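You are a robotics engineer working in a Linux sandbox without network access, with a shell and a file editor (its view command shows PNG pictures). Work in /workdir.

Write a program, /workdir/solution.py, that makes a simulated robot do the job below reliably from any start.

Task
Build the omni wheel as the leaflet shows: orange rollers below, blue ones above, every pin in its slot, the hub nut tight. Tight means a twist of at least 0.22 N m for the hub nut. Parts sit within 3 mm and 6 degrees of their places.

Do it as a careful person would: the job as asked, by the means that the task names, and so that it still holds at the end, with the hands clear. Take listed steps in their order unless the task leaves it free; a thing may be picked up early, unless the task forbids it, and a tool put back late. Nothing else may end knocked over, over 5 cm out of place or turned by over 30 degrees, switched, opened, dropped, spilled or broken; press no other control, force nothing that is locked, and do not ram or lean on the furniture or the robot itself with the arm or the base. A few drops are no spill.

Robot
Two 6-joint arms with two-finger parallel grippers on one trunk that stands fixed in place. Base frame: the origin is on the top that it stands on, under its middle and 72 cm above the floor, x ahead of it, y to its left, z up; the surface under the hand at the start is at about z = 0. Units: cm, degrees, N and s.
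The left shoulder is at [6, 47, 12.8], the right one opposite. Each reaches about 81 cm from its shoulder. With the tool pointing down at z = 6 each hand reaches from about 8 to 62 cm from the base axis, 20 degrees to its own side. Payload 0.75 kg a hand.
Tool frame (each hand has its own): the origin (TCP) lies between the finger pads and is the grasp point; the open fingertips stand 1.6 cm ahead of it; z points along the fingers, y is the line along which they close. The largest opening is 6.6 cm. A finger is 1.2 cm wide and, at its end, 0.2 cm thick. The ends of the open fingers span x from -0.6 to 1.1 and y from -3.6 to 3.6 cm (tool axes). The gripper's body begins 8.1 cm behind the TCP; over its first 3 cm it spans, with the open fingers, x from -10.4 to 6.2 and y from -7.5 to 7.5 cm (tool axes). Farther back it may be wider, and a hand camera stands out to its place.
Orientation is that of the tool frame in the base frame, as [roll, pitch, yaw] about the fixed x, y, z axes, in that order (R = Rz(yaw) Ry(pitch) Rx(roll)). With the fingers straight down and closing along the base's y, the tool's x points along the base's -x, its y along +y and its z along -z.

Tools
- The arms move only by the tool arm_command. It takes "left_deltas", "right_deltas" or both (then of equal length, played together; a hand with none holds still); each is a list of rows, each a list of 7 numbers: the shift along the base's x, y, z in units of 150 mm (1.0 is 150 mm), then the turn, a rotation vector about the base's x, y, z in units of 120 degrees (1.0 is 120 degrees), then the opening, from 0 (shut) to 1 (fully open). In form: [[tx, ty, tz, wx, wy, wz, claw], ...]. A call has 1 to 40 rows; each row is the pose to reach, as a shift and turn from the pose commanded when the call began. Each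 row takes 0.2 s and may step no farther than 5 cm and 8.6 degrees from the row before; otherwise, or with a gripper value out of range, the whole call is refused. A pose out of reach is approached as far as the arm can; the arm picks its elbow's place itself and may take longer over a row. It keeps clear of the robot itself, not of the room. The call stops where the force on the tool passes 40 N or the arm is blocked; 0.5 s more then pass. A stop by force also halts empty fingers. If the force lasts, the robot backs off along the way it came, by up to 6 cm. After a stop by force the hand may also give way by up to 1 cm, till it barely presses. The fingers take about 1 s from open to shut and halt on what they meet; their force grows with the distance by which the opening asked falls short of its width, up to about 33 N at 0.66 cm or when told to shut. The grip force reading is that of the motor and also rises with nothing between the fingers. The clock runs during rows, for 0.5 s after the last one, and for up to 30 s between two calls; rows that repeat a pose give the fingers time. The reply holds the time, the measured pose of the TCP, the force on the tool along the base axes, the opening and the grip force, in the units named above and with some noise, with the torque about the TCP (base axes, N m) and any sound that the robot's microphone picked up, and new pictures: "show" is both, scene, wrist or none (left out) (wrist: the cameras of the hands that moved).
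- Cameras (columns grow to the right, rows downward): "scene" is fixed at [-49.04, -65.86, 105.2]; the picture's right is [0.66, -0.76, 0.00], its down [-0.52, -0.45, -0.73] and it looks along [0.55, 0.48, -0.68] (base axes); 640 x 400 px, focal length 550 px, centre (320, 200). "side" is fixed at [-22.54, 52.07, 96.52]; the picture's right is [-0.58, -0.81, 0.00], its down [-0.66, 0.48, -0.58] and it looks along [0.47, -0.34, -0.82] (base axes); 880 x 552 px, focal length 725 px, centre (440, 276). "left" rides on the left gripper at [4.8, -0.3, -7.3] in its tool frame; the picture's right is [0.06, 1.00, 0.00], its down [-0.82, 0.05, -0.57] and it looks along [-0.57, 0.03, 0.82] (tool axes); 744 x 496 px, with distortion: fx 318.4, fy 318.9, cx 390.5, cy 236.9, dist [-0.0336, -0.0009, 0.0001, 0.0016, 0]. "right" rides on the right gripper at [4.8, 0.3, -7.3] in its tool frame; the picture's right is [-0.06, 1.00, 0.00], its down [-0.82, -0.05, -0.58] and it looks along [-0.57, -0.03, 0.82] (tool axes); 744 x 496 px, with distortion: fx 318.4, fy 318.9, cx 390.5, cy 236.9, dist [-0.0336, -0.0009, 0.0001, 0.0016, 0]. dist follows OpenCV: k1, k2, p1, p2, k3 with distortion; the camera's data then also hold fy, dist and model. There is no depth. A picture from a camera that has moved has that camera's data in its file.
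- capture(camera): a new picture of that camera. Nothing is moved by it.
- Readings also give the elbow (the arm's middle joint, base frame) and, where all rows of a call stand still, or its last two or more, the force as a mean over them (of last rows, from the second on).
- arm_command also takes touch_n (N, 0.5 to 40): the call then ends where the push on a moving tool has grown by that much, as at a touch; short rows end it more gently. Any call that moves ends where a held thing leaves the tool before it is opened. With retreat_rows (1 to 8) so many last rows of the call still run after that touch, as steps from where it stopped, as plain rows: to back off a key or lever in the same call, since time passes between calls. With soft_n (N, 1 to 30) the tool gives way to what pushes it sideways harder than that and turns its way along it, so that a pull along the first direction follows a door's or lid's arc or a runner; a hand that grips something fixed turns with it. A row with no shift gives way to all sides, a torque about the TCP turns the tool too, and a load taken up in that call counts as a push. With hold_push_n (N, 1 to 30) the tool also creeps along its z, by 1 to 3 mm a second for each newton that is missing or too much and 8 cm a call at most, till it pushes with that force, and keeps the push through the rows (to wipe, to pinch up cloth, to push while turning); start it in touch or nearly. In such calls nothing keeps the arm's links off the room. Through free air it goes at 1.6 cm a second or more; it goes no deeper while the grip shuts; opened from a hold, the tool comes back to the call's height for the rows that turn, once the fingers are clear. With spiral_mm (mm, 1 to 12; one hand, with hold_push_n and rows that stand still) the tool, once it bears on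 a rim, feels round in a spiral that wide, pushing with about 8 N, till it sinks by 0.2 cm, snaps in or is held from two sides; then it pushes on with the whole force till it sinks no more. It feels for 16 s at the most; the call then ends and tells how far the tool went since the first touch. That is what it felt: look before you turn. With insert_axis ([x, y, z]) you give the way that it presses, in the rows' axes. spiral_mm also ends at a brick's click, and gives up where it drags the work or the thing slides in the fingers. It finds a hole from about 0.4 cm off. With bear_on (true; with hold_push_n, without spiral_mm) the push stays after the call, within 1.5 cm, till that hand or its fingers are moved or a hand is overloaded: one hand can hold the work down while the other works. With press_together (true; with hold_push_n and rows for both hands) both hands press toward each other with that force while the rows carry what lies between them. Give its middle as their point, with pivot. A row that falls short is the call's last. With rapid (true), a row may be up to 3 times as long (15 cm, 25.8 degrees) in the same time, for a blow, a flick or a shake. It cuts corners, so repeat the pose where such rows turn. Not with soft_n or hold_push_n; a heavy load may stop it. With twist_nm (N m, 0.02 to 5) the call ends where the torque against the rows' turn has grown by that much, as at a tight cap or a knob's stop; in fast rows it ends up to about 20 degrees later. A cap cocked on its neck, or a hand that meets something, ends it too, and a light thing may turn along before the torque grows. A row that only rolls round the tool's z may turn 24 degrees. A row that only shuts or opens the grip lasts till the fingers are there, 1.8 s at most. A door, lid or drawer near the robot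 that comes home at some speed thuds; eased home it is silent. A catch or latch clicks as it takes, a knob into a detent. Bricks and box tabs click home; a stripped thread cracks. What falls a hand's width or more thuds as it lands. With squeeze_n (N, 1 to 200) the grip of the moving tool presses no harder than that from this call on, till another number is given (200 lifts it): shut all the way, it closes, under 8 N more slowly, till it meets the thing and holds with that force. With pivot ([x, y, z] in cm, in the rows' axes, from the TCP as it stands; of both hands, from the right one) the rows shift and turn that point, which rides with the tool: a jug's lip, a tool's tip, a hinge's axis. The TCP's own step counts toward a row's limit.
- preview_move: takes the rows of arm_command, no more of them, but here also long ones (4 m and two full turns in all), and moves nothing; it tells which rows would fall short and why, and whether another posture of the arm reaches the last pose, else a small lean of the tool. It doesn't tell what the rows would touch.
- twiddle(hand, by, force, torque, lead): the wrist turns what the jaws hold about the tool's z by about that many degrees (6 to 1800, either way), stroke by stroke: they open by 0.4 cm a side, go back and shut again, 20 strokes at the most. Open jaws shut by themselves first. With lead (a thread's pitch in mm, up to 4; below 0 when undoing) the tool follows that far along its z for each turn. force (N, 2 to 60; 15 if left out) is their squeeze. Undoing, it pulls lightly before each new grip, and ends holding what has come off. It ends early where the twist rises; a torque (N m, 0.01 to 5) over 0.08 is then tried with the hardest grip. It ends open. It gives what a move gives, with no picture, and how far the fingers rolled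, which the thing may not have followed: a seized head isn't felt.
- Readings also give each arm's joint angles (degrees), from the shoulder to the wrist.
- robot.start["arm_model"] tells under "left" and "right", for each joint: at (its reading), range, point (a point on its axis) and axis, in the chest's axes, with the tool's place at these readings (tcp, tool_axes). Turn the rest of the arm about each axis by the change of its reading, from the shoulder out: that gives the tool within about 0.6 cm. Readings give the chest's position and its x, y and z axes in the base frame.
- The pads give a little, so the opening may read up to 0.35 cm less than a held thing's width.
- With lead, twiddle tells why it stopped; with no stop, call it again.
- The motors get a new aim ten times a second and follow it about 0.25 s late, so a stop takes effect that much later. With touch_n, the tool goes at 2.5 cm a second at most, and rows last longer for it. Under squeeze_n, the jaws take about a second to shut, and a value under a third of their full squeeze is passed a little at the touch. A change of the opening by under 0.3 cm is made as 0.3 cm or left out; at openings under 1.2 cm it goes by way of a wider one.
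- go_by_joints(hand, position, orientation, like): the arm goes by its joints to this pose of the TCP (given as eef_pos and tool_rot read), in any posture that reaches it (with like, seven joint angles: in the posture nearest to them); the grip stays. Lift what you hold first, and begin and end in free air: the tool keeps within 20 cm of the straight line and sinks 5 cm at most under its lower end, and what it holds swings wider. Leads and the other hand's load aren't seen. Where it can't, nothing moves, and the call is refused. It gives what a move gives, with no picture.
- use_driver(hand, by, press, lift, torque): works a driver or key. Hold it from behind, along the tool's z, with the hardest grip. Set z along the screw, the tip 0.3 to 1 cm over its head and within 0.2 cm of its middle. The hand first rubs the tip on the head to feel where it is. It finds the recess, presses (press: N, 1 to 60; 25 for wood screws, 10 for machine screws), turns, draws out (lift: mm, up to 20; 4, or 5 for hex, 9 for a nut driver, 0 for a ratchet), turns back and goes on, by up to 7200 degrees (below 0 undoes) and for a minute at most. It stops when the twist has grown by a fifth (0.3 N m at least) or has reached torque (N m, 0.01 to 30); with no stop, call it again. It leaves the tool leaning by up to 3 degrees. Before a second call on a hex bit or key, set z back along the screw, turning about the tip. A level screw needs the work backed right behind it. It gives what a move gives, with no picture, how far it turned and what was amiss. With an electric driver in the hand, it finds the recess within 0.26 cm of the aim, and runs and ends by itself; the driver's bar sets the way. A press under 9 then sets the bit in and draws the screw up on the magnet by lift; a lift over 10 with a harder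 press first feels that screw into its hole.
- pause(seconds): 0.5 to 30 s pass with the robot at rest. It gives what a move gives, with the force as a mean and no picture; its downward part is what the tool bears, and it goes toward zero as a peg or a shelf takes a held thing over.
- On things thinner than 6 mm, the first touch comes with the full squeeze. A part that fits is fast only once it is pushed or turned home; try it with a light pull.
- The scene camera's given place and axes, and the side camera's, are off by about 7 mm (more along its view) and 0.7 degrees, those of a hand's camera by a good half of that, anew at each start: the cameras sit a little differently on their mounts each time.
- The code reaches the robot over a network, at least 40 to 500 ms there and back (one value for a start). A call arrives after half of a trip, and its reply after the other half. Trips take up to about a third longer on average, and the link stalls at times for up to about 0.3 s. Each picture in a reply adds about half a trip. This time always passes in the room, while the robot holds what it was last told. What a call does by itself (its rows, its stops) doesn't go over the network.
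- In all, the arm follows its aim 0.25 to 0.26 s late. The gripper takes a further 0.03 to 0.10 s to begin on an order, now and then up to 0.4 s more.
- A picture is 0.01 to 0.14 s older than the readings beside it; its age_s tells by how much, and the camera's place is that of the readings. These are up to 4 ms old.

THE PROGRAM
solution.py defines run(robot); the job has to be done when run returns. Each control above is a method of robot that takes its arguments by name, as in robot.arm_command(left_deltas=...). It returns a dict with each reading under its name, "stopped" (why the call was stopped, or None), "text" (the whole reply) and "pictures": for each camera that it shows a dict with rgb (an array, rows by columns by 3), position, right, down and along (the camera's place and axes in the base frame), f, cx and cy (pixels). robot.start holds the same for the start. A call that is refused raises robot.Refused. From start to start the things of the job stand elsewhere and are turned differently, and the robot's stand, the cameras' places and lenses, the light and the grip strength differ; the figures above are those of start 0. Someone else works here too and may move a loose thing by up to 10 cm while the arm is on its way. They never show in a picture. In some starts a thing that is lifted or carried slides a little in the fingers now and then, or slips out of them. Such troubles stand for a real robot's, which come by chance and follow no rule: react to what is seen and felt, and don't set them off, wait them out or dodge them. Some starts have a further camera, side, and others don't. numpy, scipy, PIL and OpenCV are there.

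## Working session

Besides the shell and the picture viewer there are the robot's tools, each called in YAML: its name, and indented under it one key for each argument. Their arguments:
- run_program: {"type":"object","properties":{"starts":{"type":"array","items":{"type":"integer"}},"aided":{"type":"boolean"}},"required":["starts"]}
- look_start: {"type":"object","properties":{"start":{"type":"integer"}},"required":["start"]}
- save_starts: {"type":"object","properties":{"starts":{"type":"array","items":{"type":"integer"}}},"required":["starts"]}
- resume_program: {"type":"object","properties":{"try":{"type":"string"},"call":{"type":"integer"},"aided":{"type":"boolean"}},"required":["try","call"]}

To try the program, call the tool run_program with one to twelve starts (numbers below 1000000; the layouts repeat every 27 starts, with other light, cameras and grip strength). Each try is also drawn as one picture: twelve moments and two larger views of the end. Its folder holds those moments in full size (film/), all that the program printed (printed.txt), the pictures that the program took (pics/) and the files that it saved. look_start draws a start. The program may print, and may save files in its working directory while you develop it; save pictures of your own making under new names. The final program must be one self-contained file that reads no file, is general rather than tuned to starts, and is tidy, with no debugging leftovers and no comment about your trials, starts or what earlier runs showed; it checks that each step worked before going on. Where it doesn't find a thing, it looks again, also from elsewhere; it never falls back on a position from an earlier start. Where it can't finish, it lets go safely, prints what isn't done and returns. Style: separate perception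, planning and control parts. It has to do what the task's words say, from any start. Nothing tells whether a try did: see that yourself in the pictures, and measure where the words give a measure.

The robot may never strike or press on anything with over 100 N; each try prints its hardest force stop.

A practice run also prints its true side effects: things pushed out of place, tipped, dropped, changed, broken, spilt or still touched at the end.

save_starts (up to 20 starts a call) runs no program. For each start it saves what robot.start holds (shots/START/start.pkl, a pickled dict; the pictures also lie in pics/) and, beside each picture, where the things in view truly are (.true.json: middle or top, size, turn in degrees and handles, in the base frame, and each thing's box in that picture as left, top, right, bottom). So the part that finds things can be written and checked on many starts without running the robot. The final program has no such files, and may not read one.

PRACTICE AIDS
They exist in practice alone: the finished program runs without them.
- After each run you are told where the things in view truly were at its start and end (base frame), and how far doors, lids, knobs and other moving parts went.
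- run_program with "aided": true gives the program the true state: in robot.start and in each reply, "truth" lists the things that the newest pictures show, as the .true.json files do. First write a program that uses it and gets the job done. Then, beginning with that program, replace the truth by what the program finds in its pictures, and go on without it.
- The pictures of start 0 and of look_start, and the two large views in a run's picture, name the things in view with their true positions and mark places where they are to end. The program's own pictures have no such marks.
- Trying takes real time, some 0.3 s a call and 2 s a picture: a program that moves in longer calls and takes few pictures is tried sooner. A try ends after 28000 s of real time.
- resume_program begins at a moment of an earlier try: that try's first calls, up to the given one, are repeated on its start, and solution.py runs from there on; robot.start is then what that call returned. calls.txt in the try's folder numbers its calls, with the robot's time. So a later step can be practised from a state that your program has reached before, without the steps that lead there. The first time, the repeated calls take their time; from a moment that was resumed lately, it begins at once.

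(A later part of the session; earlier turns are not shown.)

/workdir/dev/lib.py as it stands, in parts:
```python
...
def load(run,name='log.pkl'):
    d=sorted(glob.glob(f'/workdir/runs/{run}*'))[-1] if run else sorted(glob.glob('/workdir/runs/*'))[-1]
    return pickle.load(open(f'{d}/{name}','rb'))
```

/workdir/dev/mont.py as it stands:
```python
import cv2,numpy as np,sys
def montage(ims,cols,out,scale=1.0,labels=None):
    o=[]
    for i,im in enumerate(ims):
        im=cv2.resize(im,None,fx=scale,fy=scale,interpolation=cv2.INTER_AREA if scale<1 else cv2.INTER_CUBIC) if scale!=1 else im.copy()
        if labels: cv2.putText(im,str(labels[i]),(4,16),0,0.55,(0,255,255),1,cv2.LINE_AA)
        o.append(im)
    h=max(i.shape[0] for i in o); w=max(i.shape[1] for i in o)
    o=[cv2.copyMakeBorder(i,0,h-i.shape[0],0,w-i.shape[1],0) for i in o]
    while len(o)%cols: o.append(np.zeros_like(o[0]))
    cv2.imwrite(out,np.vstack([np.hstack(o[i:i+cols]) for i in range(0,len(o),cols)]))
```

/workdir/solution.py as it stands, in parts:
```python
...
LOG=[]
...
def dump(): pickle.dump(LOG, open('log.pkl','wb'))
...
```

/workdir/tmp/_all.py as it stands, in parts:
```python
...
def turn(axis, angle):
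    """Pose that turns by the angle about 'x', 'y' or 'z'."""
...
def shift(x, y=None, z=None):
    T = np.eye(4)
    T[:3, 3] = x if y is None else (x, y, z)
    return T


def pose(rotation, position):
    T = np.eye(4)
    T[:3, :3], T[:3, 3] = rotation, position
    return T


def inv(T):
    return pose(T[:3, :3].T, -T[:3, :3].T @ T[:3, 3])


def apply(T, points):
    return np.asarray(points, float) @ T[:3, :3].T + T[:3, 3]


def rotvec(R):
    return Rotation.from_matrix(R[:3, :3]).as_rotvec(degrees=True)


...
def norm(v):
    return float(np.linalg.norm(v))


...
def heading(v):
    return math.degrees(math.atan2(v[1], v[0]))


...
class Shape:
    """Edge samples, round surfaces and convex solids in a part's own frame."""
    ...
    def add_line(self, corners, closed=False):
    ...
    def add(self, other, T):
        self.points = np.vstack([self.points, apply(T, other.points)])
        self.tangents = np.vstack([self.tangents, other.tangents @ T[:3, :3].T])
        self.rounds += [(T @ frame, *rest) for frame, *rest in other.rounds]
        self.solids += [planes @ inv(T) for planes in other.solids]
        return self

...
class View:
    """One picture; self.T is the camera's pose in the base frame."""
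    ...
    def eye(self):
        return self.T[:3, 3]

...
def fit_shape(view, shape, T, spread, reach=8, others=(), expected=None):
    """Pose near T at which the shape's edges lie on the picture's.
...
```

```bash
cd /workdir; cat > dev/t6.py <<'EOF'
from lib import *
def tool(r,s): return pose(Rotation.from_euler('xyz',r[s+'_tool_rot'],degrees=True).as_matrix(),r[s+'_eef_pos'])
P=dict(ax=.81,ay=.02,az=1.6,bx=-.14,by=.01,bz=1.55,fx=-2.2,fy=.42,ox=2.02,oy=2.05)
def fingers(op):
    s=Shape(0.1)
    for sd in (-1,1):
        c=np.array([(P['ox'],P['oy'],-3.6),(P['ax'],P['ay'],P['az']),(P['bx'],P['by'],P['bz']),(P['fx'],P['fy'],-3.6)])
        s.add_line((c+(0,op/2,0))*(1,sd,1))
    return s
data=[]
for l in load('005')[:5]: data.append((l['pic'],l['read'],l['side']))
for s in range(27):
    d=pickle.load(open(f'/workdir/shots/{s}/start.pkl','rb'))
    for side in ('left','right'): data.append((d['pictures'][side],d,side))
V=[];S=[];rng=np.random.default_rng(0)
for pic,r,side in data:
    v=View(pic); M=inv(tool(r,side))@v.T; v.T=np.eye(4); V.append((v,M,r[side+'_opening']))
def fit(k,T,reach):
    v,M,op=V[k]; return fit_shape(v,Shape().add(fingers(op),inv(M)),T,[1,1,1,.5,.5,.5],reach,expected=np.eye(4))
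for k in range(len(V)):
    v,M,op=V[k]; sh=Shape().add(fingers(op),inv(M))
    best=max((fit_shape(v,sh,shift(rng.normal(size=3)*.45),[1,1,1,.5,.5,.5],16,expected=np.eye(4)) for i in range(25)),key=lambda f:f.support)
    S.append(best.T)
def ev(idx): 
    F=[fit(k,S[k],4) for k in idx]; return np.mean([f.support for f in F]),F
idx=list(range(0,25)); best,F=ev(idx); print(best)
for steps in ([-.1,-.05,.05,.1],[-.1,-.05,.05,.1],[-.03,.03],[-.015,.015]):
    for k in 'fx fy ox oy ay bx by bz'.split():
        v0=P[k]; bv=v0
        for d in steps:
            P[k]=v0+d; s,F2=ev(idx)
            if s>best: best,bv,F=s,P[k],F2
        P[k]=bv
        for i,f in zip(idx,F): S[i]=f.T
    print(round(best,3),{k:round(v,2) for k,v in P.items()})
_,F=ev(range(len(V)))
off=np.array([np.r_[(M@inv(f.T))[:3,3]-M[:3,3],rotvec(M@inv(f.T)@inv(M)),f.support] for f,(v,M,op) in zip(F,V)])
print(off[:12]); print(off[5:].mean(0),off[5:].std(0),np.sort(off[:,6])[:8],np.abs(off).max(0))
EOF
python3 dev/t6.py
```

```text
0.6596296910110052
0.958 {'ax': 0.81, 'ay': 0.07, 'az': 1.6, 'bx': -0.19, 'by': 0.01, 'bz': 1.6, 'fx': -2.1, 'fy': 0.52, 'ox': 1.92, 'oy': 1.95}
0.972 {'ax': 0.81, 'ay': 0.02, 'az': 1.6, 'bx': -0.19, 'by': 0.01, 'bz': 1.55, 'fx': -2.1, 'fy': 0.52, 'ox': 1.92, 'oy': 1.9}
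0.975 {'ax': 0.81, 'ay': 0.02, 'az': 1.6, 'bx': -0.22, 'by': 0.01, 'bz': 1.58, 'fx': -2.1, 'fy': 0.52, 'ox': 1.92, 'oy': 1.93}
0.976 {'ax': 0.81, 'ay': 0.02, 'az': 1.6, 'bx': -0.21, 'by': 0.01, 'bz': 1.59, 'fx': -2.1, 'fy': 0.52, 'ox': 1.93, 'oy': 1.91}
[[-0.17 -0.13  0.08 -0.05  0.97  0.13  0.99]
 [-0.17 -0.11  0.03 -0.04  1.06  0.15  0.98]
 [-0.21 -0.1  -0.01 -0.11  1.25  0.33  0.98]
 [-0.2  -0.12 -0.09 -0.07  1.42  0.36  0.98]
 [-0.2  -0.15 -0.18 -0.17  1.55  0.25  0.96]
 [-0.27  0.29 -0.35 -0.15  0.14 -0.59  0.98]
 [-0.15 -0.1   0.03 -0.09  0.94  0.18  0.98]
 [-0.41 -0.18 -0.13 -0.19 -0.3  -0.32  0.97]
 [ 0.1   0.17  0.48  0.21  0.35  0.37  0.97]
 [-0.3   0.09 -0.1  -0.05  0.09 -0.13  0.97]
 [-0.46 -0.05  0.25  0.01  0.01 -0.01  0.97]
 [-0.25  0.03 -0.12 -0.1   0.21  0.01  0.97]]
[-0.12  0.   -0.16 -0.02  0.23 -0.03  0.98] [0.29 0.23 0.39 0.24 0.26 0.3  0.01] [0.93 0.94 0.96 0.96 0.96 0.96 0.97 0.97] [0.7  0.57 1.23 0.78 1.55 0.61 0.99]
```

```bash
cd /workdir; cat > src/15_arm.py <<'EOF'
# ============================================================================
# The arm: joints are pan, lift, bend, roll, flex and spin, from the shoulder out
# ============================================================================

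UPPER_ARM, ELBOW_OFFSET, FOREARM, HAND_LENGTH = 30.0, 5.94, 30.0, 20.0
JOINT_AXES = "zyyzyz"


def chain(shoulder, q):
    """Frames of the six joints and of the tool."""
    links = (shift(shoulder), np.eye(4), shift(ELBOW_OFFSET, 0, UPPER_ARM), shift(0, 0, FOREARM), np.eye(4), np.eye(4))
    frames, T = [], np.eye(4)
    for link, axis, angle in zip(links, JOINT_AXES, q):
        T = T @ link @ turn(axis, angle)
        frames.append(T)
    return frames + [T @ shift(0, 0, HAND_LENGTH)]


def joints_for(shoulder, T):
    """Joint angles (elbow up) for a tool pose, or None if it is out of reach."""
    x, y, z = T[:3, 3] - HAND_LENGTH * T[:3, 2] - shoulder
    upper = math.hypot(UPPER_ARM, ELBOW_OFFSET)
    cosine = (x * x + y * y + z * z - upper ** 2 - FOREARM ** 2) / (2 * upper * FOREARM)
    if abs(cosine) >= 1:
        return None
    knee, kink = math.acos(cosine), math.atan2(ELBOW_OFFSET, UPPER_ARM)
    lift = math.atan2(math.hypot(x, y), z) - math.atan2(FOREARM * math.sin(knee), upper + FOREARM * cosine) - kink
    pan, lift, bend = np.degrees([math.atan2(y, x), lift, knee + kink])
    M = (turn("z", pan) @ turn("y", lift + bend)).T[:3, :3] @ T[:3, :3]
    wrist = math.atan2(M[1, 2], M[0, 2]), math.acos(np.clip(M[2, 2], -1, 1)), math.atan2(M[2, 1], -M[2, 0])
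    return np.r_[pan, lift, bend, np.degrees(wrist)]


def jacobian(frames):
    """Shift (cm) and turn (degrees) of the tool per degree of each joint."""
    axes = np.array([F[:3, "xyz".index(a)] for F, a in zip(frames, JOINT_AXES)])
    levers = frames[6][:3, 3] - np.array([F[:3, 3] for F in frames[:6]])
    return np.vstack([np.radians(np.cross(axes, levers)).T, axes.T])
EOF
cat > src/60_hand.py <<'EOF'
# ============================================================================
# Control, part 1: one arm with its hand
# ============================================================================

FULL_OPENING = 6.6
JOINT_PLAY = np.array([0.12, 1.25, 0.5, 0.15, 0.35, 0.2])   # how far each joint trails its aim


class Hand:
    """Moves an arm by its joints, leading each one by its play so that it stops where it should."""

    def __init__(self, robot, side):
        self.robot, self.side = robot, side
        start = robot.start
        self.shoulder = np.add(start["chest position"], start["arm_model"][side]["point"][1])
        self.note(start)
        self.aim = self.q.copy()
        self.bias, self.play = np.zeros(6), JOINT_PLAY.copy()
        self.doubt = np.tile(np.diag([0.3, 0.04]), (6, 1, 1)) * JOINT_PLAY[:, None, None]
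        self.claw = 1.0

    def note(self, reply):
        def reading(name):
            return np.array(reply[f"{self.side}_{name}"], float)
        mirror = -1 if self.side == "left" else 1
        q = np.delete(reading("joint angles"), 2) * (mirror, 1, 1, mirror, 1, mirror)
        frames = chain(self.shoulder, q)
        J = jacobian(frames)[:3]
        self.q = q + J.T @ np.linalg.solve(J @ J.T + 0.2 * np.eye(3), reading("eef_pos") - frames[6][:3, 3])
        self.opening, self.force = float(reading("opening")), reading("ft_force")
        self.torque = reading("wrist_torque")
        self.reply = reply

    def rows(self, aims):
        start = chain(self.shoulder, self.aim)[6]
        rows = []
        for aim in aims:
            T = chain(self.shoulder, aim)[6]
            rows.append([*((T[:3, 3] - start[:3, 3]) / 15), *(rotvec(T @ inv(start)) / 120), self.claw])
        return np.array(rows).tolist()

    def row_count(self, a, b, pace):
        change = jacobian(chain(self.shoulder, a)) @ (b - a), jacobian(chain(self.shoulder, b)) @ (b - a)
        return max(1, math.ceil(max(max(norm(c[:3]) / pace, norm(c[3:]) / min(7.0, 4 * pace)) for c in change)))

    def send(self, aims, **options):
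        """Plays the aims, in as many calls as they need; False if the robot stopped."""
        steps, last = [], self.aim
        for aim in aims:
            n = self.row_count(last, aim, 4.2)
            steps += [last + (aim - last) * k / n for k in range(1, n + 1)]
            last = aim
        while steps:
            n = next((k for k, aim in enumerate(steps[:40]) if np.abs(aim - self.aim)[[0, 3, 5]].sum() > 150), 40)
            part, steps = steps[:n], steps[n:]
            self.note(self.robot.arm_command(**{f"{self.side}_deltas": self.rows(part)}, **options))
            self.aim = part[-1]
            if self.reply["stopped"]:
                self.aim = self.q + self.bias
                return False
        return True

    def follow(self, path, pace=3.5, hold=2, **options):
        """Goes through the joint angles of the path; pace is in cm a row."""
        aims, last, way = [], self.q, np.zeros(6)
        for q in path:
            turned = np.where(np.abs(q - last) > 0.03, np.sign(q - last), way)
            if (turned != way).any():
                aims.append(last + self.bias + 0.85 * turned * self.play)
            way = turned
            n = self.row_count(last, q, pace)
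            aims += [last + (q - last) * k / n + self.bias + way * self.play for k in range(1, n + 1)]
            last = q
        pulled, began = aims[-1], self.q
        done = self.send(aims + [pulled] * hold + [last + self.bias + 0.2 * way * self.play], **options)
        if done:
            self.learn(pulled - self.q, way, np.abs(self.q - began).max())
        return done

    def learn(self, lead, way, travel):
        """Kalman step on each joint's bias and play, from the lead that it has just needed."""
        for j in np.flatnonzero(way):
            P = self.doubt[j] + np.diag([0.001 + 0.002 * travel, 0.0002]) * JOINT_PLAY[j]
            h = np.array([1.0, way[j]])
            gain = P @ h / (h @ P @ h + 0.008)
            change = gain * (lead[j] - self.bias[j] - way[j] * self.play[j])
            self.bias[j] += change[0]
            self.play[j] = max(0.0, self.play[j] + change[1])
            self.doubt[j] = P - np.outer(gain, h @ P)
EOF
cat > dev/build.sh <<'EOF'
#!/bin/bash
# usage: build.sh [main file]  -> solution.py
cd /workdir
M=${1:-src/90_main.py}
python3 - "$M" <<'PY'
import glob,sys
parts=[open(f).read().strip('\n') for f in sorted(glob.glob('src/[0-8]*.py'))+sys.argv[1].split(',')]
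open('solution.py','w').write('\n\n\n'.join(parts)+'\n')
PY
python3 -c "import ast;ast.parse(open('/workdir/solution.py').read())"
EOF
chmod +x dev/build.sh
cat > dev/x_cal.py <<'EOF'
import pickle
np.set_printoptions(suppress=True,linewidth=200,precision=2)
def down(p,yaw=0,pitch=0,roll=0): return shift(p)@turn('z',yaw)@turn('y',pitch)@turn('x',roll)@turn('y',180)
def run(robot):
    H={s:Hand(robot,s) for s in ('left','right')}; LOG=[]; REC=[]
    truth=robot.start['truth']; get=lambda n:[t for t in truth if t['name']==n][0]
    rng=np.random.default_rng(1)
    def snap(h,name):
        r=robot.capture(camera=h.side)
        LOG.append(dict(side=h.side,q=h.q.copy(),pic=r['pictures'][h.side],read={k:v for k,v in h.reply.items() if k!='pictures'},name=name,thing=get(name),shoulder=h.shoulder))
    def park(h): h.follow([joints_for(h.shoulder,down([25,36*np.sign(h.shoulder[1]),24]))])
    for h in H.values(): park(h)
    for h in H.values():
        for name,n in (('wheel hub',9),('middle plate' if h.side=='left' else 'cover plate',4)):
            c=np.array(get(name)['centre']); c[2]=0
            for k in range(n):
                while True:
                    yaw=heading(c-h.shoulder)+rng.uniform(-150,150)
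                    T=down(c+[0,0,rng.uniform(11,15)],yaw,rng.uniform(-5,22),rng.uniform(-15,15))@shift(rng.uniform(1,4),0,0)
                    q=joints_for(h.shoulder,T)
                    if q is not None and q[2]>28 and 25<q[4]<118 and abs(q[5])<160 and apply(T,[-10.4,0,-10])[0]<49 and T[0,3]<42: break
                h.follow([q]); snap(h,name)
                if k%3==0:
                    for step in (0.1,0.3,0.3,1.0):
                        d=rng.normal(size=3); d*=step/norm(d)
                        tgt=shift(d)@chain(h.shoulder,h.q)[6]; qt=joints_for(h.shoulder,tgt); es=[]
                        for it in range(3):
                            h.follow([qt],pace=0.5); e=chain(h.shoulder,h.q)[6][:3,3]-tgt[:3,3]; es.append(e)
                            REC.append(dict(step=step,it=it,e=e,qe=h.q-qt,bias=h.bias.copy(),play=h.play.copy()))
                        q0=h.q; h.note(robot.pause(seconds=2))
                        print(h.side,step,*es,'creep',chain(h.shoulder,h.q)[6][:3,3]-chain(h.shoulder,q0)[6][:3,3])
                    print('   ',h.q.round(0),h.bias,h.play)
            park(h)
    pickle.dump(LOG,open('log.pkl','wb')); pickle.dump(REC,open('rec.pkl','wb'))
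EOF
dev/build.sh dev/x_cal.py
```

```text
(no output)
```

run_program:
  starts: [0,2,7]
  aided: true

```text
start 0: the program ran to its end; ended at 466 s after 225 calls; force stops 0; side effects: none; picture: runs/006_start0/film.png
truly, at the start (base frame, cm): wheel hub middle [30.4, 8.0, 4.0], turned -170.0 degrees; middle plate middle [40.2, 53.3, 2.2], turned -69.0 degrees; cover plate middle [22.5, -36.1, 1.1], turned -20.0 degrees; roller middle [47.4, 4.0, 1.1], turned 135.0 degrees; roller middle [19.7, 20.3, 1.1], turned -154.0 degrees; roller middle [14.3, 8.4, 1.1], turned 82.0 degrees; roller middle [47.5, 14.0, 1.1], turned 16.0 degrees; roller middle [45.9, 26.7, 1.1], turned 135.0 degrees; roller middle [5.4, 31.8, 1.1], turned -58.0 degrees; roller middle [44.6, -2.6, 1.1], turned 38.0 degrees; roller middle [26.5, 18.9, 1.3], turned -10.0 degrees; roller middle [37.7, -5.9, 1.7], turned -95.0 degrees; roller middle [18.1, -9.5, 1.1], turned 6.0 degrees; roller middle [14.5, 0.9, 1.1], turned -55.0 degrees; roller middle [35.9, -23.5, 1.1], turned 162.0 degrees; hub nut middle [12.4, -16.0, 0.8], turned 50.0 degrees
truly, at the end (base frame, cm): wheel hub middle [30.4, 8.0, 4.0], turned -170.0 degrees; middle plate middle [40.2, 53.3, 2.2], turned -69.0 degrees; cover plate middle [22.5, -36.1, 1.1], turned -20.0 degrees; roller middle [47.4, 4.0, 1.1], turned 135.0 degrees; roller middle [19.7, 20.3, 1.1], turned -154.0 degrees; roller middle [14.3, 8.4, 1.1], turned 82.0 degrees; roller middle [47.5, 14.0, 1.1], turned 16.0 degrees; roller middle [45.9, 26.7, 1.1], turned 135.0 degrees; roller middle [5.4, 31.8, 1.1], turned -58.0 degrees; roller middle [44.6, -2.6, 1.1], turned 38.0 degrees; roller middle [26.5, 18.9,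 1.3], turned -10.0 degrees; roller middle [37.7, -5.9, 1.7], turned -95.0 degrees; roller middle [18.1, -9.5, 1.1], turned 6.0 degrees; roller middle [14.5, 0.9, 1.1], turned -55.0 degrees; roller middle [35.9, -23.5, 1.1], turned 162.0 degrees; hub nut middle [12.4, -16.0, 0.8], turned 50.0 degrees
.  -3. 113.   3.  66. -84.] [ 0.5  -0.    0.16 -0.75 -0.58  0.81] [0.14 0.95 0.34 0.12 0.15 0.16]
right 0.1 [-0.08  0.05  0.07] [-0.09  0.04  0.03] [-0.15 -0.07 -0.3 ] creep [0.03 0.03 0.05]
right 0.3 [ 0.07 -0.14 -0.06] [0.11 0.2  0.01] [-0.01 -0.08 -0.41] creep [-0.01 -0.   -0.04]
right 0.3 [-0.1  -0.08 -0.97] [-0.05 -0.   -0.38] [ 0.01  0.07 -0.07] creep [-0.03  0.01 -0.  ]
right 1.0 [-0.16  0.04 -0.12] [-0.04 -0.01  0.37] [-0.05  0.09 -0.1 ] creep [-0.01 -0.03 -0.09]
    [ 66.  43.  49.  -3.  78. -65.] [ 0.34 -1.89  1.26 -1.13 -2.    0.63] [0.1  0.92 0.15 0.14 0.2  0.24]
right 0.1 [ 0.04  0.06 -0.21] [ 0.11 -0.11 -0.13] [-0.02  0.   -0.38] creep [0.01 0.   0.1 ]
right 0.3 [-0.14 -0.05  0.06] [-0.   -0.04 -0.05] [0.01 0.   0.59] creep [0.01 0.02 0.04]
right 0.3 [-0.08 -0.01 -0.69] [-0.03  0.03 -0.55] [-0.   -0.01  0.11] creep [0.   0.   0.03]
right 1.0 [0.12 0.01 0.11] [-0.03 -0.08 -0.08] [-0.01  0.    0.23] creep [-0.01  0.01  0.02]
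    [ 67.  45.  44.  -4.  85. -24.] [ 0.34 -0.85 -0.38 -1.   -0.44  0.51] [0.09 1.21 0.11 0.22 0.06 0.21]
right 0.1 [-0.02 -0.12 -0.11] [-0.04 -0.09 -0.14] [-0.05  0.05 -0.07] creep [ 0.   -0.   -0.03]
right 0.3 [-0.04  0.13 -1.49] [ 0.01  0.13 -0.96] [ 0.03 -0.06 -0.25] creep [-0.   -0.01  0.31]
right 0.3 [-0.03  0.01 -0.05] [ 0.07 -0.08  0.33] [-0.08  0.04  0.46] creep [ 0.   -0.01 -0.02]
right 1.0 [0.04 0.12 0.06] [-0.01  0.09 -0.56] [-0.02 -0.13  0.25] creep [0.02 0.02 0.09]
    [  68.   45.   30.  -11.   85. -118.] [ 0.02 -4.02  5.29 -0.46 -4.6   0.84] [0.12 1.07 0.03 0.27 0.04 0.15]
right 0.1 [ 0.01 -0.07 -0.05] [-0.12 -0.08 -0.07] [-0.11 -0.07 -0.18] creep [ 0.01  0.01 -0.01]
right 0.3 [-0.02  0.03  0.25] [-0.03  0.11  0.01] [-0.06 -0.03  0.  ] creep [-0.01 -0.01 -0.01]
right 0.3 [-0.17 -0.07 -0.29] [-0.17 -0.15 -0.08] [-0.13 -0.09 -0.2 ] creep [0.03 0.02 0.03]
right 1.0 [0.04 0.07 0.07] [0.08 0.1  0.16] [-0.05 -0.03 -0.06] creep [-0.02 -0.02 -0.02]
    [ 44. -26. 140. -18.  72. -61.] [ 1.08  0.25  0.97 -1.16 -1.8   2.05] [0.08 0.67 0.23 0.28 0.18 0.13]
right 0.1 [-0.01  0.02 -0.02] [-0.03  0.04  0.01] [-0.01  0.03  0.02] creep [0.03 0.01 0.03]
right 0.3 [0.   0.04 0.08] [-0.   -0.03  0.04] [ 0.   -0.05 -0.06] creep [0.01 0.01 0.02]
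right 0.3 [-0.07 -0.03 -0.08] [-0.05  0.01 -0.04] [-0.01  0.02 -0.01] creep [0.   0.   0.01]
right 1.0 [-0.   -0.01 -0.  ] [-0.02 -0.    0.01] [-0.01  0.    0.02] creep [-0.  0. -0.]
    [ 32. -28. 137. -10.  68. -85.] [ 0.96 -0.22  1.07 -0.99 -2.17  1.74] [0.08 0.6  0.31 0.3  0.21 0.1 ]

start 2: the program ran to its end; ended at 488 s after 227 calls; force stops 0; side effects: none; picture: runs/006_start2/film.png
truly, at the start (base frame, cm): wheel hub middle [32.5, -2.2, 4.0], turned 21.0 degrees; middle plate middle [35.7, 46.6, 2.2], turned -4.0 degrees; cover plate middle [25.9, -39.5, 1.1], turned -98.0 degrees; roller middle [45.0, 22.5, 1.1], turned -173.0 degrees; roller middle [6.3, 13.7, 1.1], turned 94.0 degrees; roller middle [46.3, -7.7, 1.1], turned 109.0 degrees; roller middle [39.8, 33.5, 1.1], turned -93.0 degrees; roller middle [10.9, 1.3, 1.1], turned -178.0 degrees; roller middle [46.0, 12.8, 1.1], turned -120.0 degrees; roller middle [45.7, -16.1, 1.1], turned -152.0 degrees; roller middle [13.1, -24.9, 1.1], turned 3.0 degrees; roller middle [46.1, -24.4, 1.1], turned 40.0 degrees; roller middle [47.2, 0.5, 1.1], turned -83.0 degrees; roller middle [12.1, -12.8, 1.1], turned 169.0 degrees; roller middle [16.8, -7.1, 1.1], turned 54.0 degrees; hub nut middle [49.4, -34.6, 0.8], turned -170.0 degrees
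truly, at the end (base frame, cm): wheel hub middle [32.5, -2.2, 4.0], turned 21.0 degrees; middle plate middle [35.7, 46.6, 2.2], turned -4.0 degrees; cover plate middle [25.9, -39.5, 1.1], turned -98.0 degrees; roller middle [45.0, 22.5, 1.1], turned -173.0 degrees; roller middle [6.3, 13.7, 1.1], turned 94.0 degrees; roller middle [46.3, -7.7, 1.1], turned 109.0 degrees; roller middle [39.8, 33.5, 1.1], turned -93.0 degrees; roller middle [10.9, 1.3, 1.1], turned -178.0 degrees; roller middle [46.0, 12.8, 1.1], turned -120.0 degrees; roller middle [45.7, -16.1, 1.1], turned -152.0 degrees; roller middle [13.1, -24.9, 1.1], turned 3.0 degrees; roller middle [46.1, -24.4, 1.1], turned 40.0 degrees; roller middle [47.2, 0.5, 1.1], turned -83.0 degrees; roller middle [12.1, -12.8, 1.1], turned 169.0 degrees; roller middle [16.8, -7.1, 1.1], turned 54.0 degrees; hub nut middle [49.4, -34.6, 0.8], turned -170.0 degrees
 0.02]
    [ -9.  -3. 120.  12.  74. -12.] [-0.76  0.32 -0.04  0.72 -0.69 -1.35] [0.16 0.92 0.39 0.18 0.14 0.07]
right 0.1 [-0.03 -0.   -0.09] [-0.08 -0.08 -0.09] [ 0.04  0.01 -0.04] creep [-0.   -0.01 -0.  ]
right 0.3 [0.09 0.09 0.  ] [-0.17 -0.28 -0.29] [0.05 0.07 0.11] creep [-0.01  0.    0.03]
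right 0.3 [-0.08 -0.06  0.06] [ 0.01  0.08 -0.12] [-0.06 -0.03 -0.  ] creep [0.04 0.   0.02]
right 1.0 [-0.04  0.11 -0.51] [-0.04 -0.06 -0.22] [ 0.01 -0.02 -0.14] creep [0.03 0.   0.08]
    [ 58.  35.  64.  -7.  82. -78.] [ 0.3  -1.93  1.45 -0.76 -2.29  0.67] [0.13 0.97 0.28 0.21 0.26 0.16]
right 0.1 [-0.07  0.04  0.03] [-0.01 -0.02 -0.02] [ 0.02 -0.03  0.03] creep [0.04 0.02 0.03]
right 0.3 [ 0.06  0.03 -0.38] [0.05 0.06 0.12] [-0.07 -0.07 -0.16] creep [-0.01 -0.01 -0.  ]
right 0.3 [ 0.    0.05 -0.07] [-0.04 -0.03  0.03] [-0.07  0.02 -0.08] creep [-0.01 -0.02 -0.  ]
right 1.0 [ 0.03 -0.12  0.11] [ 0.02  0.06 -0.1 ] [0.03 0.04 0.05] creep [ 0.01 -0.    0.04]
    [ 61.  37.  53.  -3.  90. 104.] [-0.29 -0.77 -0.14  0.67 -0.22 -0.34] [0.12 1.07 0.16 0.28 0.12 0.21]
right 0.1 [ 0.01 -0.06 -0.03] [-0.06 -0.05 -0.04] [0.01 0.04 0.09] creep [0.01 0.01 0.02]
right 0.3 [-0.01 -0.08  0.12] [-0.03 -0.    0.12] [ 0.14  0.   -0.08] creep [ 0.01 -0.    0.03]
right 0.3 [-0.03  0.07  0.06] [ 0.06 -0.09  0.04] [ 0.06 -0.05  0.01] creep [-0.    0.02  0.04]
right 1.0 [ 0.05 -0.08  0.03] [-0.06 -0.01 -0.12] [ 0.02 -0.   -0.02] creep [0.   0.01 0.03]
    [ 57.  31.  65.   9.  75. 118.] [-0.38 -0.79  0.14  1.24 -0.63 -0.74] [0.13 1.12 0.21 0.18 0.1  0.22]
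right 0.1 [-0.06 -0.02 -0.02] [ 0.03 -0.    0.06] [ 0.01 -0.02  0.03] creep [0.   0.   0.01]
right 0.3 [ 0.07 -0.01  0.  ] [0.03 0.04 0.28] [-0.01  0.02 -0.05] creep [-0.   -0.01  0.  ]
right 0.3 [-0.06  0.    0.01] [ 0.01  0.04 -0.06] [0.01 0.01 0.23] creep [0.01 0.01 0.  ]
right 1.0 [ 0.06 -0.04  0.11] [-0.   -0.04 -0.13] [0.   0.02 0.07] creep [ 0.    0.01 -0.01]
    [ 34. -24. 135.  -7.  68. 132.] [-0.92  0.42  0.51  1.06 -1.42 -1.24] [0.06 0.75 0.28 0.11 0.14 0.13]
right 0.1 [ 0.   -0.05  0.01] [-0.01 -0.05 -0.05] [-0.01 -0.03 -0.01] creep [ 0.01  0.   -0.  ]
right 0.3 [-0.04  0.   -0.09] [0.   0.01 0.04] [ 0.01  0.02 -0.21] creep [0. 0. 0.]
right 0.3 [-0.1   0.01  0.  ] [-0.06  0.02  0.02] [-0.04  0.02  0.03] creep [ 0. -0.  0.]
right 1.0 [-0.05 -0.    0.03] [0.04 0.03 0.02] [0.04 0.03 0.02] creep [-0.02 -0.01  0.  ]
    [  19.  -35.  144.   -1.   51. -144.] [-0.33 -0.44  1.44  0.59 -2.73 -0.64] [0.08 0.67 0.31 0.09 0.22 0.13]

start 7: the program ran to its end; ended at 435 s after 225 calls; force stops 0; side effects: none; picture: runs/006_start7/film.png
truly, at the start (base frame, cm): wheel hub middle [25.8, 1.0, 4.0], turned 10.0 degrees; middle plate middle [35.6, 45.6, 2.2], turned 111.0 degrees; cover plate middle [28.0, -40.4, 1.1], turned 167.0 degrees; roller middle [39.9, 29.5, 1.1], turned 41.0 degrees; roller middle [5.0, 9.9, 1.1], turned 108.0 degrees; roller middle [22.5, 35.9, 1.1], turned -18.0 degrees; roller middle [28.4, 30.7, 1.3], turned -88.0 degrees; roller middle [7.0, 20.6, 1.1], turned -120.0 degrees; roller middle [40.2, 16.0, 1.1], turned 169.0 degrees; roller middle [11.7, -2.4, 1.1], turned 91.0 degrees; roller middle [5.8, -11.7, 1.1], turned -70.0 degrees; roller middle [40.0, 8.8, 1.1], turned 1.0 degrees; roller middle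 [41.1, -18.9, 1.1], turned 146.0 degrees; roller middle [30.0, -26.6, 1.5], turned 1.0 degrees; roller middle [40.5, -5.2, 1.1], turned -43.0 degrees; hub nut middle [43.5, -33.8, 0.8], turned -97.0 degrees
truly, at the end (base frame, cm): wheel hub middle [25.8, 1.0, 4.0], turned 10.0 degrees; middle plate middle [35.6, 45.6, 2.2], turned 111.0 degrees; cover plate middle [28.0, -40.4, 1.1], turned 167.0 degrees; roller middle [39.9, 29.5, 1.1], turned 41.0 degrees; roller middle [5.0, 9.9, 1.1], turned 108.0 degrees; roller middle [22.5, 35.9, 1.1], turned -18.0 degrees; roller middle [28.4, 30.7, 1.3], turned -88.0 degrees; roller middle [7.0, 20.6, 1.1], turned -120.0 degrees; roller middle [40.2, 16.0, 1.1], turned 169.0 degrees; roller middle [11.7, -2.4, 1.1], turned 91.0 degrees; roller middle [5.8, -11.7, 1.1], turned -70.0 degrees; roller middle [40.0, 8.8, 1.1], turned 1.0 degrees; roller middle [41.1, -18.9, 1.1], turned 146.0 degrees; roller middle [30.0, -26.6, 1.5], turned 1.0 degrees; roller middle [40.5, -5.2, 1.1], turned -43.0 degrees; hub nut middle [43.5, -33.8, 0.8], turned -97.0 degrees
1.  -3.  86. -53.] [-0.2   0.78 -0.09 -0.06 -0.56 -0.19] [0.09 0.86 0.41 0.12 0.11 0.19]
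right 0.1 [-0.09  0.06 -0.23] [-0.14  0.06 -0.12] [-0.13  0.07 -0.19] creep [-0.   -0.01  0.03]
right 0.3 [-0.    0.07  0.07] [0.   0.08 0.02] [-0.01 -0.04  0.08] creep [-0.01  0.01  0.  ]
right 0.3 [ 0.02  0.06 -0.3 ] [-0.01 -0.05 -0.69] [-0.04  0.03 -0.4 ] creep [-0.03  0.01  0.06]
right 1.0 [-0.08 -0.01 -0.29] [-0.09 -0.01 -0.07] [-0.13  0.   -0.03] creep [0.01 0.03 0.1 ]
    [ 72.  44.  43. -17. 107. -76.] [ 0.36 -2.58  2.48 -0.7  -2.83  0.7 ] [0.08 0.72 0.09 0.19 0.02 0.06]
right 0.1 [-0.    0.13  0.28] [-0.05  0.03  0.09] [0.01 0.02 0.11] creep [0.01 0.01 0.04]
right 0.3 [ 0.08  0.   -0.13] [ 0.11 -0.02 -0.06] [ 0.08  0.01 -0.03] creep [-0.04  0.01  0.04]
right 0.3 [-0.06 -0.11  0.16] [-0.04 -0.04  0.13] [-0.04  0.02 -0.02] creep [-0.01  0.02  0.02]
right 1.0 [-0.03  0.04 -0.27] [-0.01 -0.01  0.15] [-0.13  0.06  0.1 ] creep [ 0.   -0.01 -0.01]
    [ 69.  33.  58.  -9.  94. -37.] [ 0.49 -1.13  0.78 -1.21 -1.46  0.52] [0.11 1.15 0.25 0.24 0.12 0.1 ]
right 0.1 [-0.08 -0.03 -0.19] [-0.08 -0.02 -0.1 ] [0.05 0.09 0.24] creep [-0.    0.03  0.02]
right 0.3 [-0.11  0.08 -0.23] [0.05 0.02 0.08] [ 0.02 -0.03 -0.01] creep [-0.01  0.01  0.02]
right 0.3 [ 0.03 -0.1   0.11] [-0.08  0.03 -0.06] [0.05 0.01 0.11] creep [0.   0.02 0.03]
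right 1.0 [-0.05  0.05 -0.25] [ 0.01  0.09 -0.21] [0.03 0.04 0.04] creep [-0.   -0.01 -0.01]
    [ 69.  37.  48.  -7. 103. -32.] [ 0.44 -1.29  0.91 -1.12 -1.46  0.35] [0.12 1.28 0.39 0.3  0.19 0.11]
right 0.1 [-0.04 -0.06  0.57] [-0.   -0.09 -0.12] [ 0.03 -0.03  0.19] creep [ 0.01 -0.02  0.  ]
right 0.3 [ 0.08 -0.1   0.09] [ 0.03 -0.08  0.05] [-0.05 -0.04  0.  ] creep [ 0.01 -0.    0.  ]
right 0.3 [-0.04  0.09  0.14] [-0.05 -0.   -0.15] [ 0.1  -0.04  0.17] creep [ 0.    0.01 -0.01]
right 1.0 [-0.09 -0.02  0.09] [ 0.02 -0.01 -0.1 ] [-0.05  0.01 -0.04] creep [0.02 0.   0.02]
    [ 16. -26. 140.   6.  57. 136.] [-0.78  0.81  0.76  1.69 -1.82 -1.9 ] [0.14 0.79 0.36 0.23 0.23 0.12]
right 0.1 [ 0.13  0.03 -0.1 ] [-0.03  0.02  0.04] [-0.05 -0.02 -0.11] creep [0.01 0.03 0.02]
right 0.3 [-0.03 -0.   -0.14] [ 0.05  0.01 -0.  ] [ 0.   -0.01  0.  ] creep [0.   0.   0.01]
right 0.3 [-0.03  0.07 -0.  ] [ 0.03 -0.02  0.11] [ 0.02 -0.01  0.03] creep [0.01 0.   0.01]
right 1.0 [-0.05 -0.11 -0.01] [-0.11  0.05 -0.04] [-0.07 -0.02 -0.04] creep [ 0.04 -0.    0.05]
    [ 21. -26. 136.  -5.  67. -24.] [ 1.45  0.68  0.72 -1.43 -1.67  2.28] [0.18 0.65 0.38 0.27 0.19 0.16]
```

```bash
cd /workdir; ls runs; cat runs/*7_start2/printed.txt
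```

```text
003_start0
004_start0
005_start0
006_start0
006_start2
006_start7cat: 'runs/*7_start2/printed.txt': No such file or directory
```

```bash
cd /workdir && ls . src dev runs && cat src/00_head.py src/10_geometry.py src/15_arm.py src/60_hand.py
```

```text
.:
dev
pics
runs
shots
solution.py
src
start0
tmp

dev:
base0.py
build.sh
kin0.py
lib.py
meas.py
mont.py
t1.py
t2.py
t3.py
t4.py
t5.py
t6.py
x_cal.py

runs:
003_start0
004_start0
005_start0
006_start0
006_start2
006_start7

src:
00_head.py
10_geometry.py
15_arm.py
20_shapes.py
30_vision.py
60_hand.py
import math
from dataclasses import dataclass, field

import cv2
import numpy as np
from scipy.optimize import least_squares
from scipy.spatial import ConvexHull
from scipy.spatial.transform import Rotation


# ============================================================================
# Geometry: poses are 4 x 4 matrices, lengths cm, angles degrees
# ============================================================================

def turn(axis, angle):
    """Pose that turns by the angle about 'x', 'y' or 'z'."""
    c, s = math.cos(math.radians(angle)), math.sin(math.radians(angle))
    i, j = {"x": (1, 2), "y": (2, 0), "z": (0, 1)}[axis]
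    T = np.eye(4)
    T[i, i], T[i, j], T[j, i], T[j, j] = c, -s, s, c
    return T


def shift(x, y=None, z=None):
    T = np.eye(4)
    T[:3, 3] = x if y is None else (x, y, z)
    return T


def pose(rotation, position):
    T = np.eye(4)
    T[:3, :3], T[:3, 3] = rotation, position
    return T


def inv(T):
    return pose(T[:3, :3].T, -T[:3, :3].T @ T[:3, 3])


def apply(T, points):
    return np.asarray(points, float) @ T[:3, :3].T + T[:3, 3]


def rotvec(R):
    return Rotation.from_matrix(R[:3, :3]).as_rotvec(degrees=True)


def from_vector(v):
    """Pose from a shift and a rotation vector."""
    return pose(Rotation.from_rotvec(v[3:], degrees=True).as_matrix(), v[:3])


def to_vector(T):
    return np.r_[T[:3, 3], rotvec(T)]


def unit(v):
    return v / np.maximum(np.linalg.norm(v, axis=-1, keepdims=True), 1e-9)


def norm(v):
    return float(np.linalg.norm(v))


def wrap(angle, period=360.0):
    return (angle + period / 2) % period - period / 2


def heading(v):
    return math.degrees(math.atan2(v[1], v[0]))


def tilt(T):
    """Angle between a pose's z and the vertical."""
    return math.degrees(math.acos(min(1.0, abs(T[2, 2]))))


def level(T):
    """The pose with its z set upright."""
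    return shift(T[:3, 3]) @ turn("z", heading(T[:3, 0]))
# ============================================================================
# The arm: joints are pan, lift, bend, roll, flex and spin, from the shoulder out
# ============================================================================

UPPER_ARM, ELBOW_OFFSET, FOREARM, HAND_LENGTH = 30.0, 5.94, 30.0, 20.0
JOINT_AXES = "zyyzyz"


def chain(shoulder, q):
    """Frames of the six joints and of the tool."""
    links = (shift(shoulder), np.eye(4), shift(ELBOW_OFFSET, 0, UPPER_ARM), shift(0, 0, FOREARM), np.eye(4), np.eye(4))
    frames, T = [], np.eye(4)
    for link, axis, angle in zip(links, JOINT_AXES, q):
        T = T @ link @ turn(axis, angle)
        frames.append(T)
    return frames + [T @ shift(0, 0, HAND_LENGTH)]


def joints_for(shoulder, T):
    """Joint angles (elbow up) for a tool pose, or None if it is out of reach."""
    x, y, z = T[:3, 3] - HAND_LENGTH * T[:3, 2] - shoulder
    upper = math.hypot(UPPER_ARM, ELBOW_OFFSET)
    cosine = (x * x + y * y + z * z - upper ** 2 - FOREARM ** 2) / (2 * upper * FOREARM)
    if abs(cosine) >= 1:
        return None
    knee, kink = math.acos(cosine), math.atan2(ELBOW_OFFSET, UPPER_ARM)
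    lift = math.atan2(math.hypot(x, y), z) - math.atan2(FOREARM * math.sin(knee), upper + FOREARM * cosine) - kink
    pan, lift, bend = np.degrees([math.atan2(y, x), lift, knee + kink])
    M = (turn("z", pan) @ turn("y", lift + bend)).T[:3, :3] @ T[:3, :3]
    wrist = math.atan2(M[1, 2], M[0, 2]), math.acos(np.clip(M[2, 2], -1, 1)), math.atan2(M[2, 1], -M[2, 0])
    return np.r_[pan, lift, bend, np.degrees(wrist)]


def jacobian(frames):
    """Shift (cm) and turn (degrees) of the tool per degree of each joint."""
    axes = np.array([F[:3, "xyz".index(a)] for F, a in zip(frames, JOINT_AXES)])
    levers = frames[6][:3, 3] - np.array([F[:3, 3] for F in frames[:6]])
    return np.vstack([np.radians(np.cross(axes, levers)).T, axes.T])
# ============================================================================
# Control, part 1: one arm with its hand
# ============================================================================

FULL_OPENING = 6.6
JOINT_PLAY = np.array([0.12, 1.25, 0.5, 0.15, 0.35, 0.2])   # how far each joint trails its aim


class Hand:
    """Moves an arm by its joints, leading each one by its play so that it stops where it should."""

    def __init__(self, robot, side):
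        self.robot, self.side = robot, side
        start = robot.start
        self.shoulder = np.add(start["chest position"], start["arm_model"][side]["point"][1])
        self.note(start)
        self.aim = self.q.copy()
        self.bias, self.play = np.zeros(6), JOINT_PLAY.copy()
        self.doubt = np.tile(np.diag([0.3, 0.04]), (6, 1, 1)) * JOINT_PLAY[:, None, None]
        self.claw = 1.0

    def note(self, reply):
        def reading(name):
            return np.array(reply[f"{self.side}_{name}"], float)
        mirror = -1 if self.side == "left" else 1
        q = np.delete(reading("joint angles"), 2) * (mirror, 1, 1, mirror, 1, mirror)
        frames = chain(self.shoulder, q)
        J = jacobian(frames)[:3]
        self.q = q + J.T @ np.linalg.solve(J @ J.T + 0.2 * np.eye(3), reading("eef_pos") - frames[6][:3, 3])
        self.opening, self.force = float(reading("opening")), reading("ft_force")
        self.torque = reading("wrist_torque")
        self.reply = reply

    def rows(self, aims):
        start = chain(self.shoulder, self.aim)[6]
        rows = []
        for aim in aims:
            T = chain(self.shoulder, aim)[6]
            rows.append([*((T[:3, 3] - start[:3, 3]) / 15), *(rotvec(T @ inv(start)) / 120), self.claw])
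        return np.array(rows).tolist()

    def row_count(self, a, b, pace):
        change = jacobian(chain(self.shoulder, a)) @ (b - a), jacobian(chain(self.shoulder, b)) @ (b - a)
        return max(1, math.ceil(max(max(norm(c[:3]) / pace, norm(c[3:]) / min(7.0, 4 * pace)) for c in change)))

    def send(self, aims, **options):
        """Plays the aims, in as many calls as they need; False if the robot stopped."""
        steps, last = [], self.aim
        for aim in aims:
            n = self.row_count(last, aim, 4.2)
            steps += [last + (aim - last) * k / n for k in range(1, n + 1)]
            last = aim
        while steps:
            n = next((k for k, aim in enumerate(steps[:40]) if np.abs(aim - self.aim)[[0, 3, 5]].sum() > 150), 40)
            part, steps = steps[:n], steps[n:]
            self.note(self.robot.arm_command(**{f"{self.side}_deltas": self.rows(part)}, **options))
            self.aim = part[-1]
            if self.reply["stopped"]:
                self.aim = self.q + self.bias
                return False
        return True

    def follow(self, path, pace=3.5, hold=2, **options):
        """Goes through the joint angles of the path; pace is in cm a row."""
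        aims, last, way = [], self.q, np.zeros(6)
        for q in path:
            turned = np.where(np.abs(q - last) > 0.03, np.sign(q - last), way)
            if (turned != way).any():
                aims.append(last + self.bias + 0.85 * turned * self.play)
            way = turned
            n = self.row_count(last, q, pace)
            aims += [last + (q - last) * k / n + self.bias + way * self.play for k in range(1, n + 1)]
            last = q
        pulled, began = aims[-1], self.q
        done = self.send(aims + [pulled] * hold + [last + self.bias + 0.2 * way * self.play], **options)
        if done:
            self.learn(pulled - self.q, way, np.abs(self.q - began).max())
        return done

    def learn(self, lead, way, travel):
        """Kalman step on each joint's bias and play, from the lead that it has just needed."""
        for j in np.flatnonzero(way):
            P = self.doubt[j] + np.diag([0.001 + 0.002 * travel, 0.0002]) * JOINT_PLAY[j]
            h = np.array([1.0, way[j]])
            gain = P @ h / (h @ P @ h + 0.008)
            change = gain * (lead[j] - self.bias[j] - way[j] * self.play[j])
            self.bias[j] += change[0]
            self.play[j] = max(0.0, self.play[j] + change[1])
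            self.doubt[j] = P - np.outer(gain, h @ P)
```

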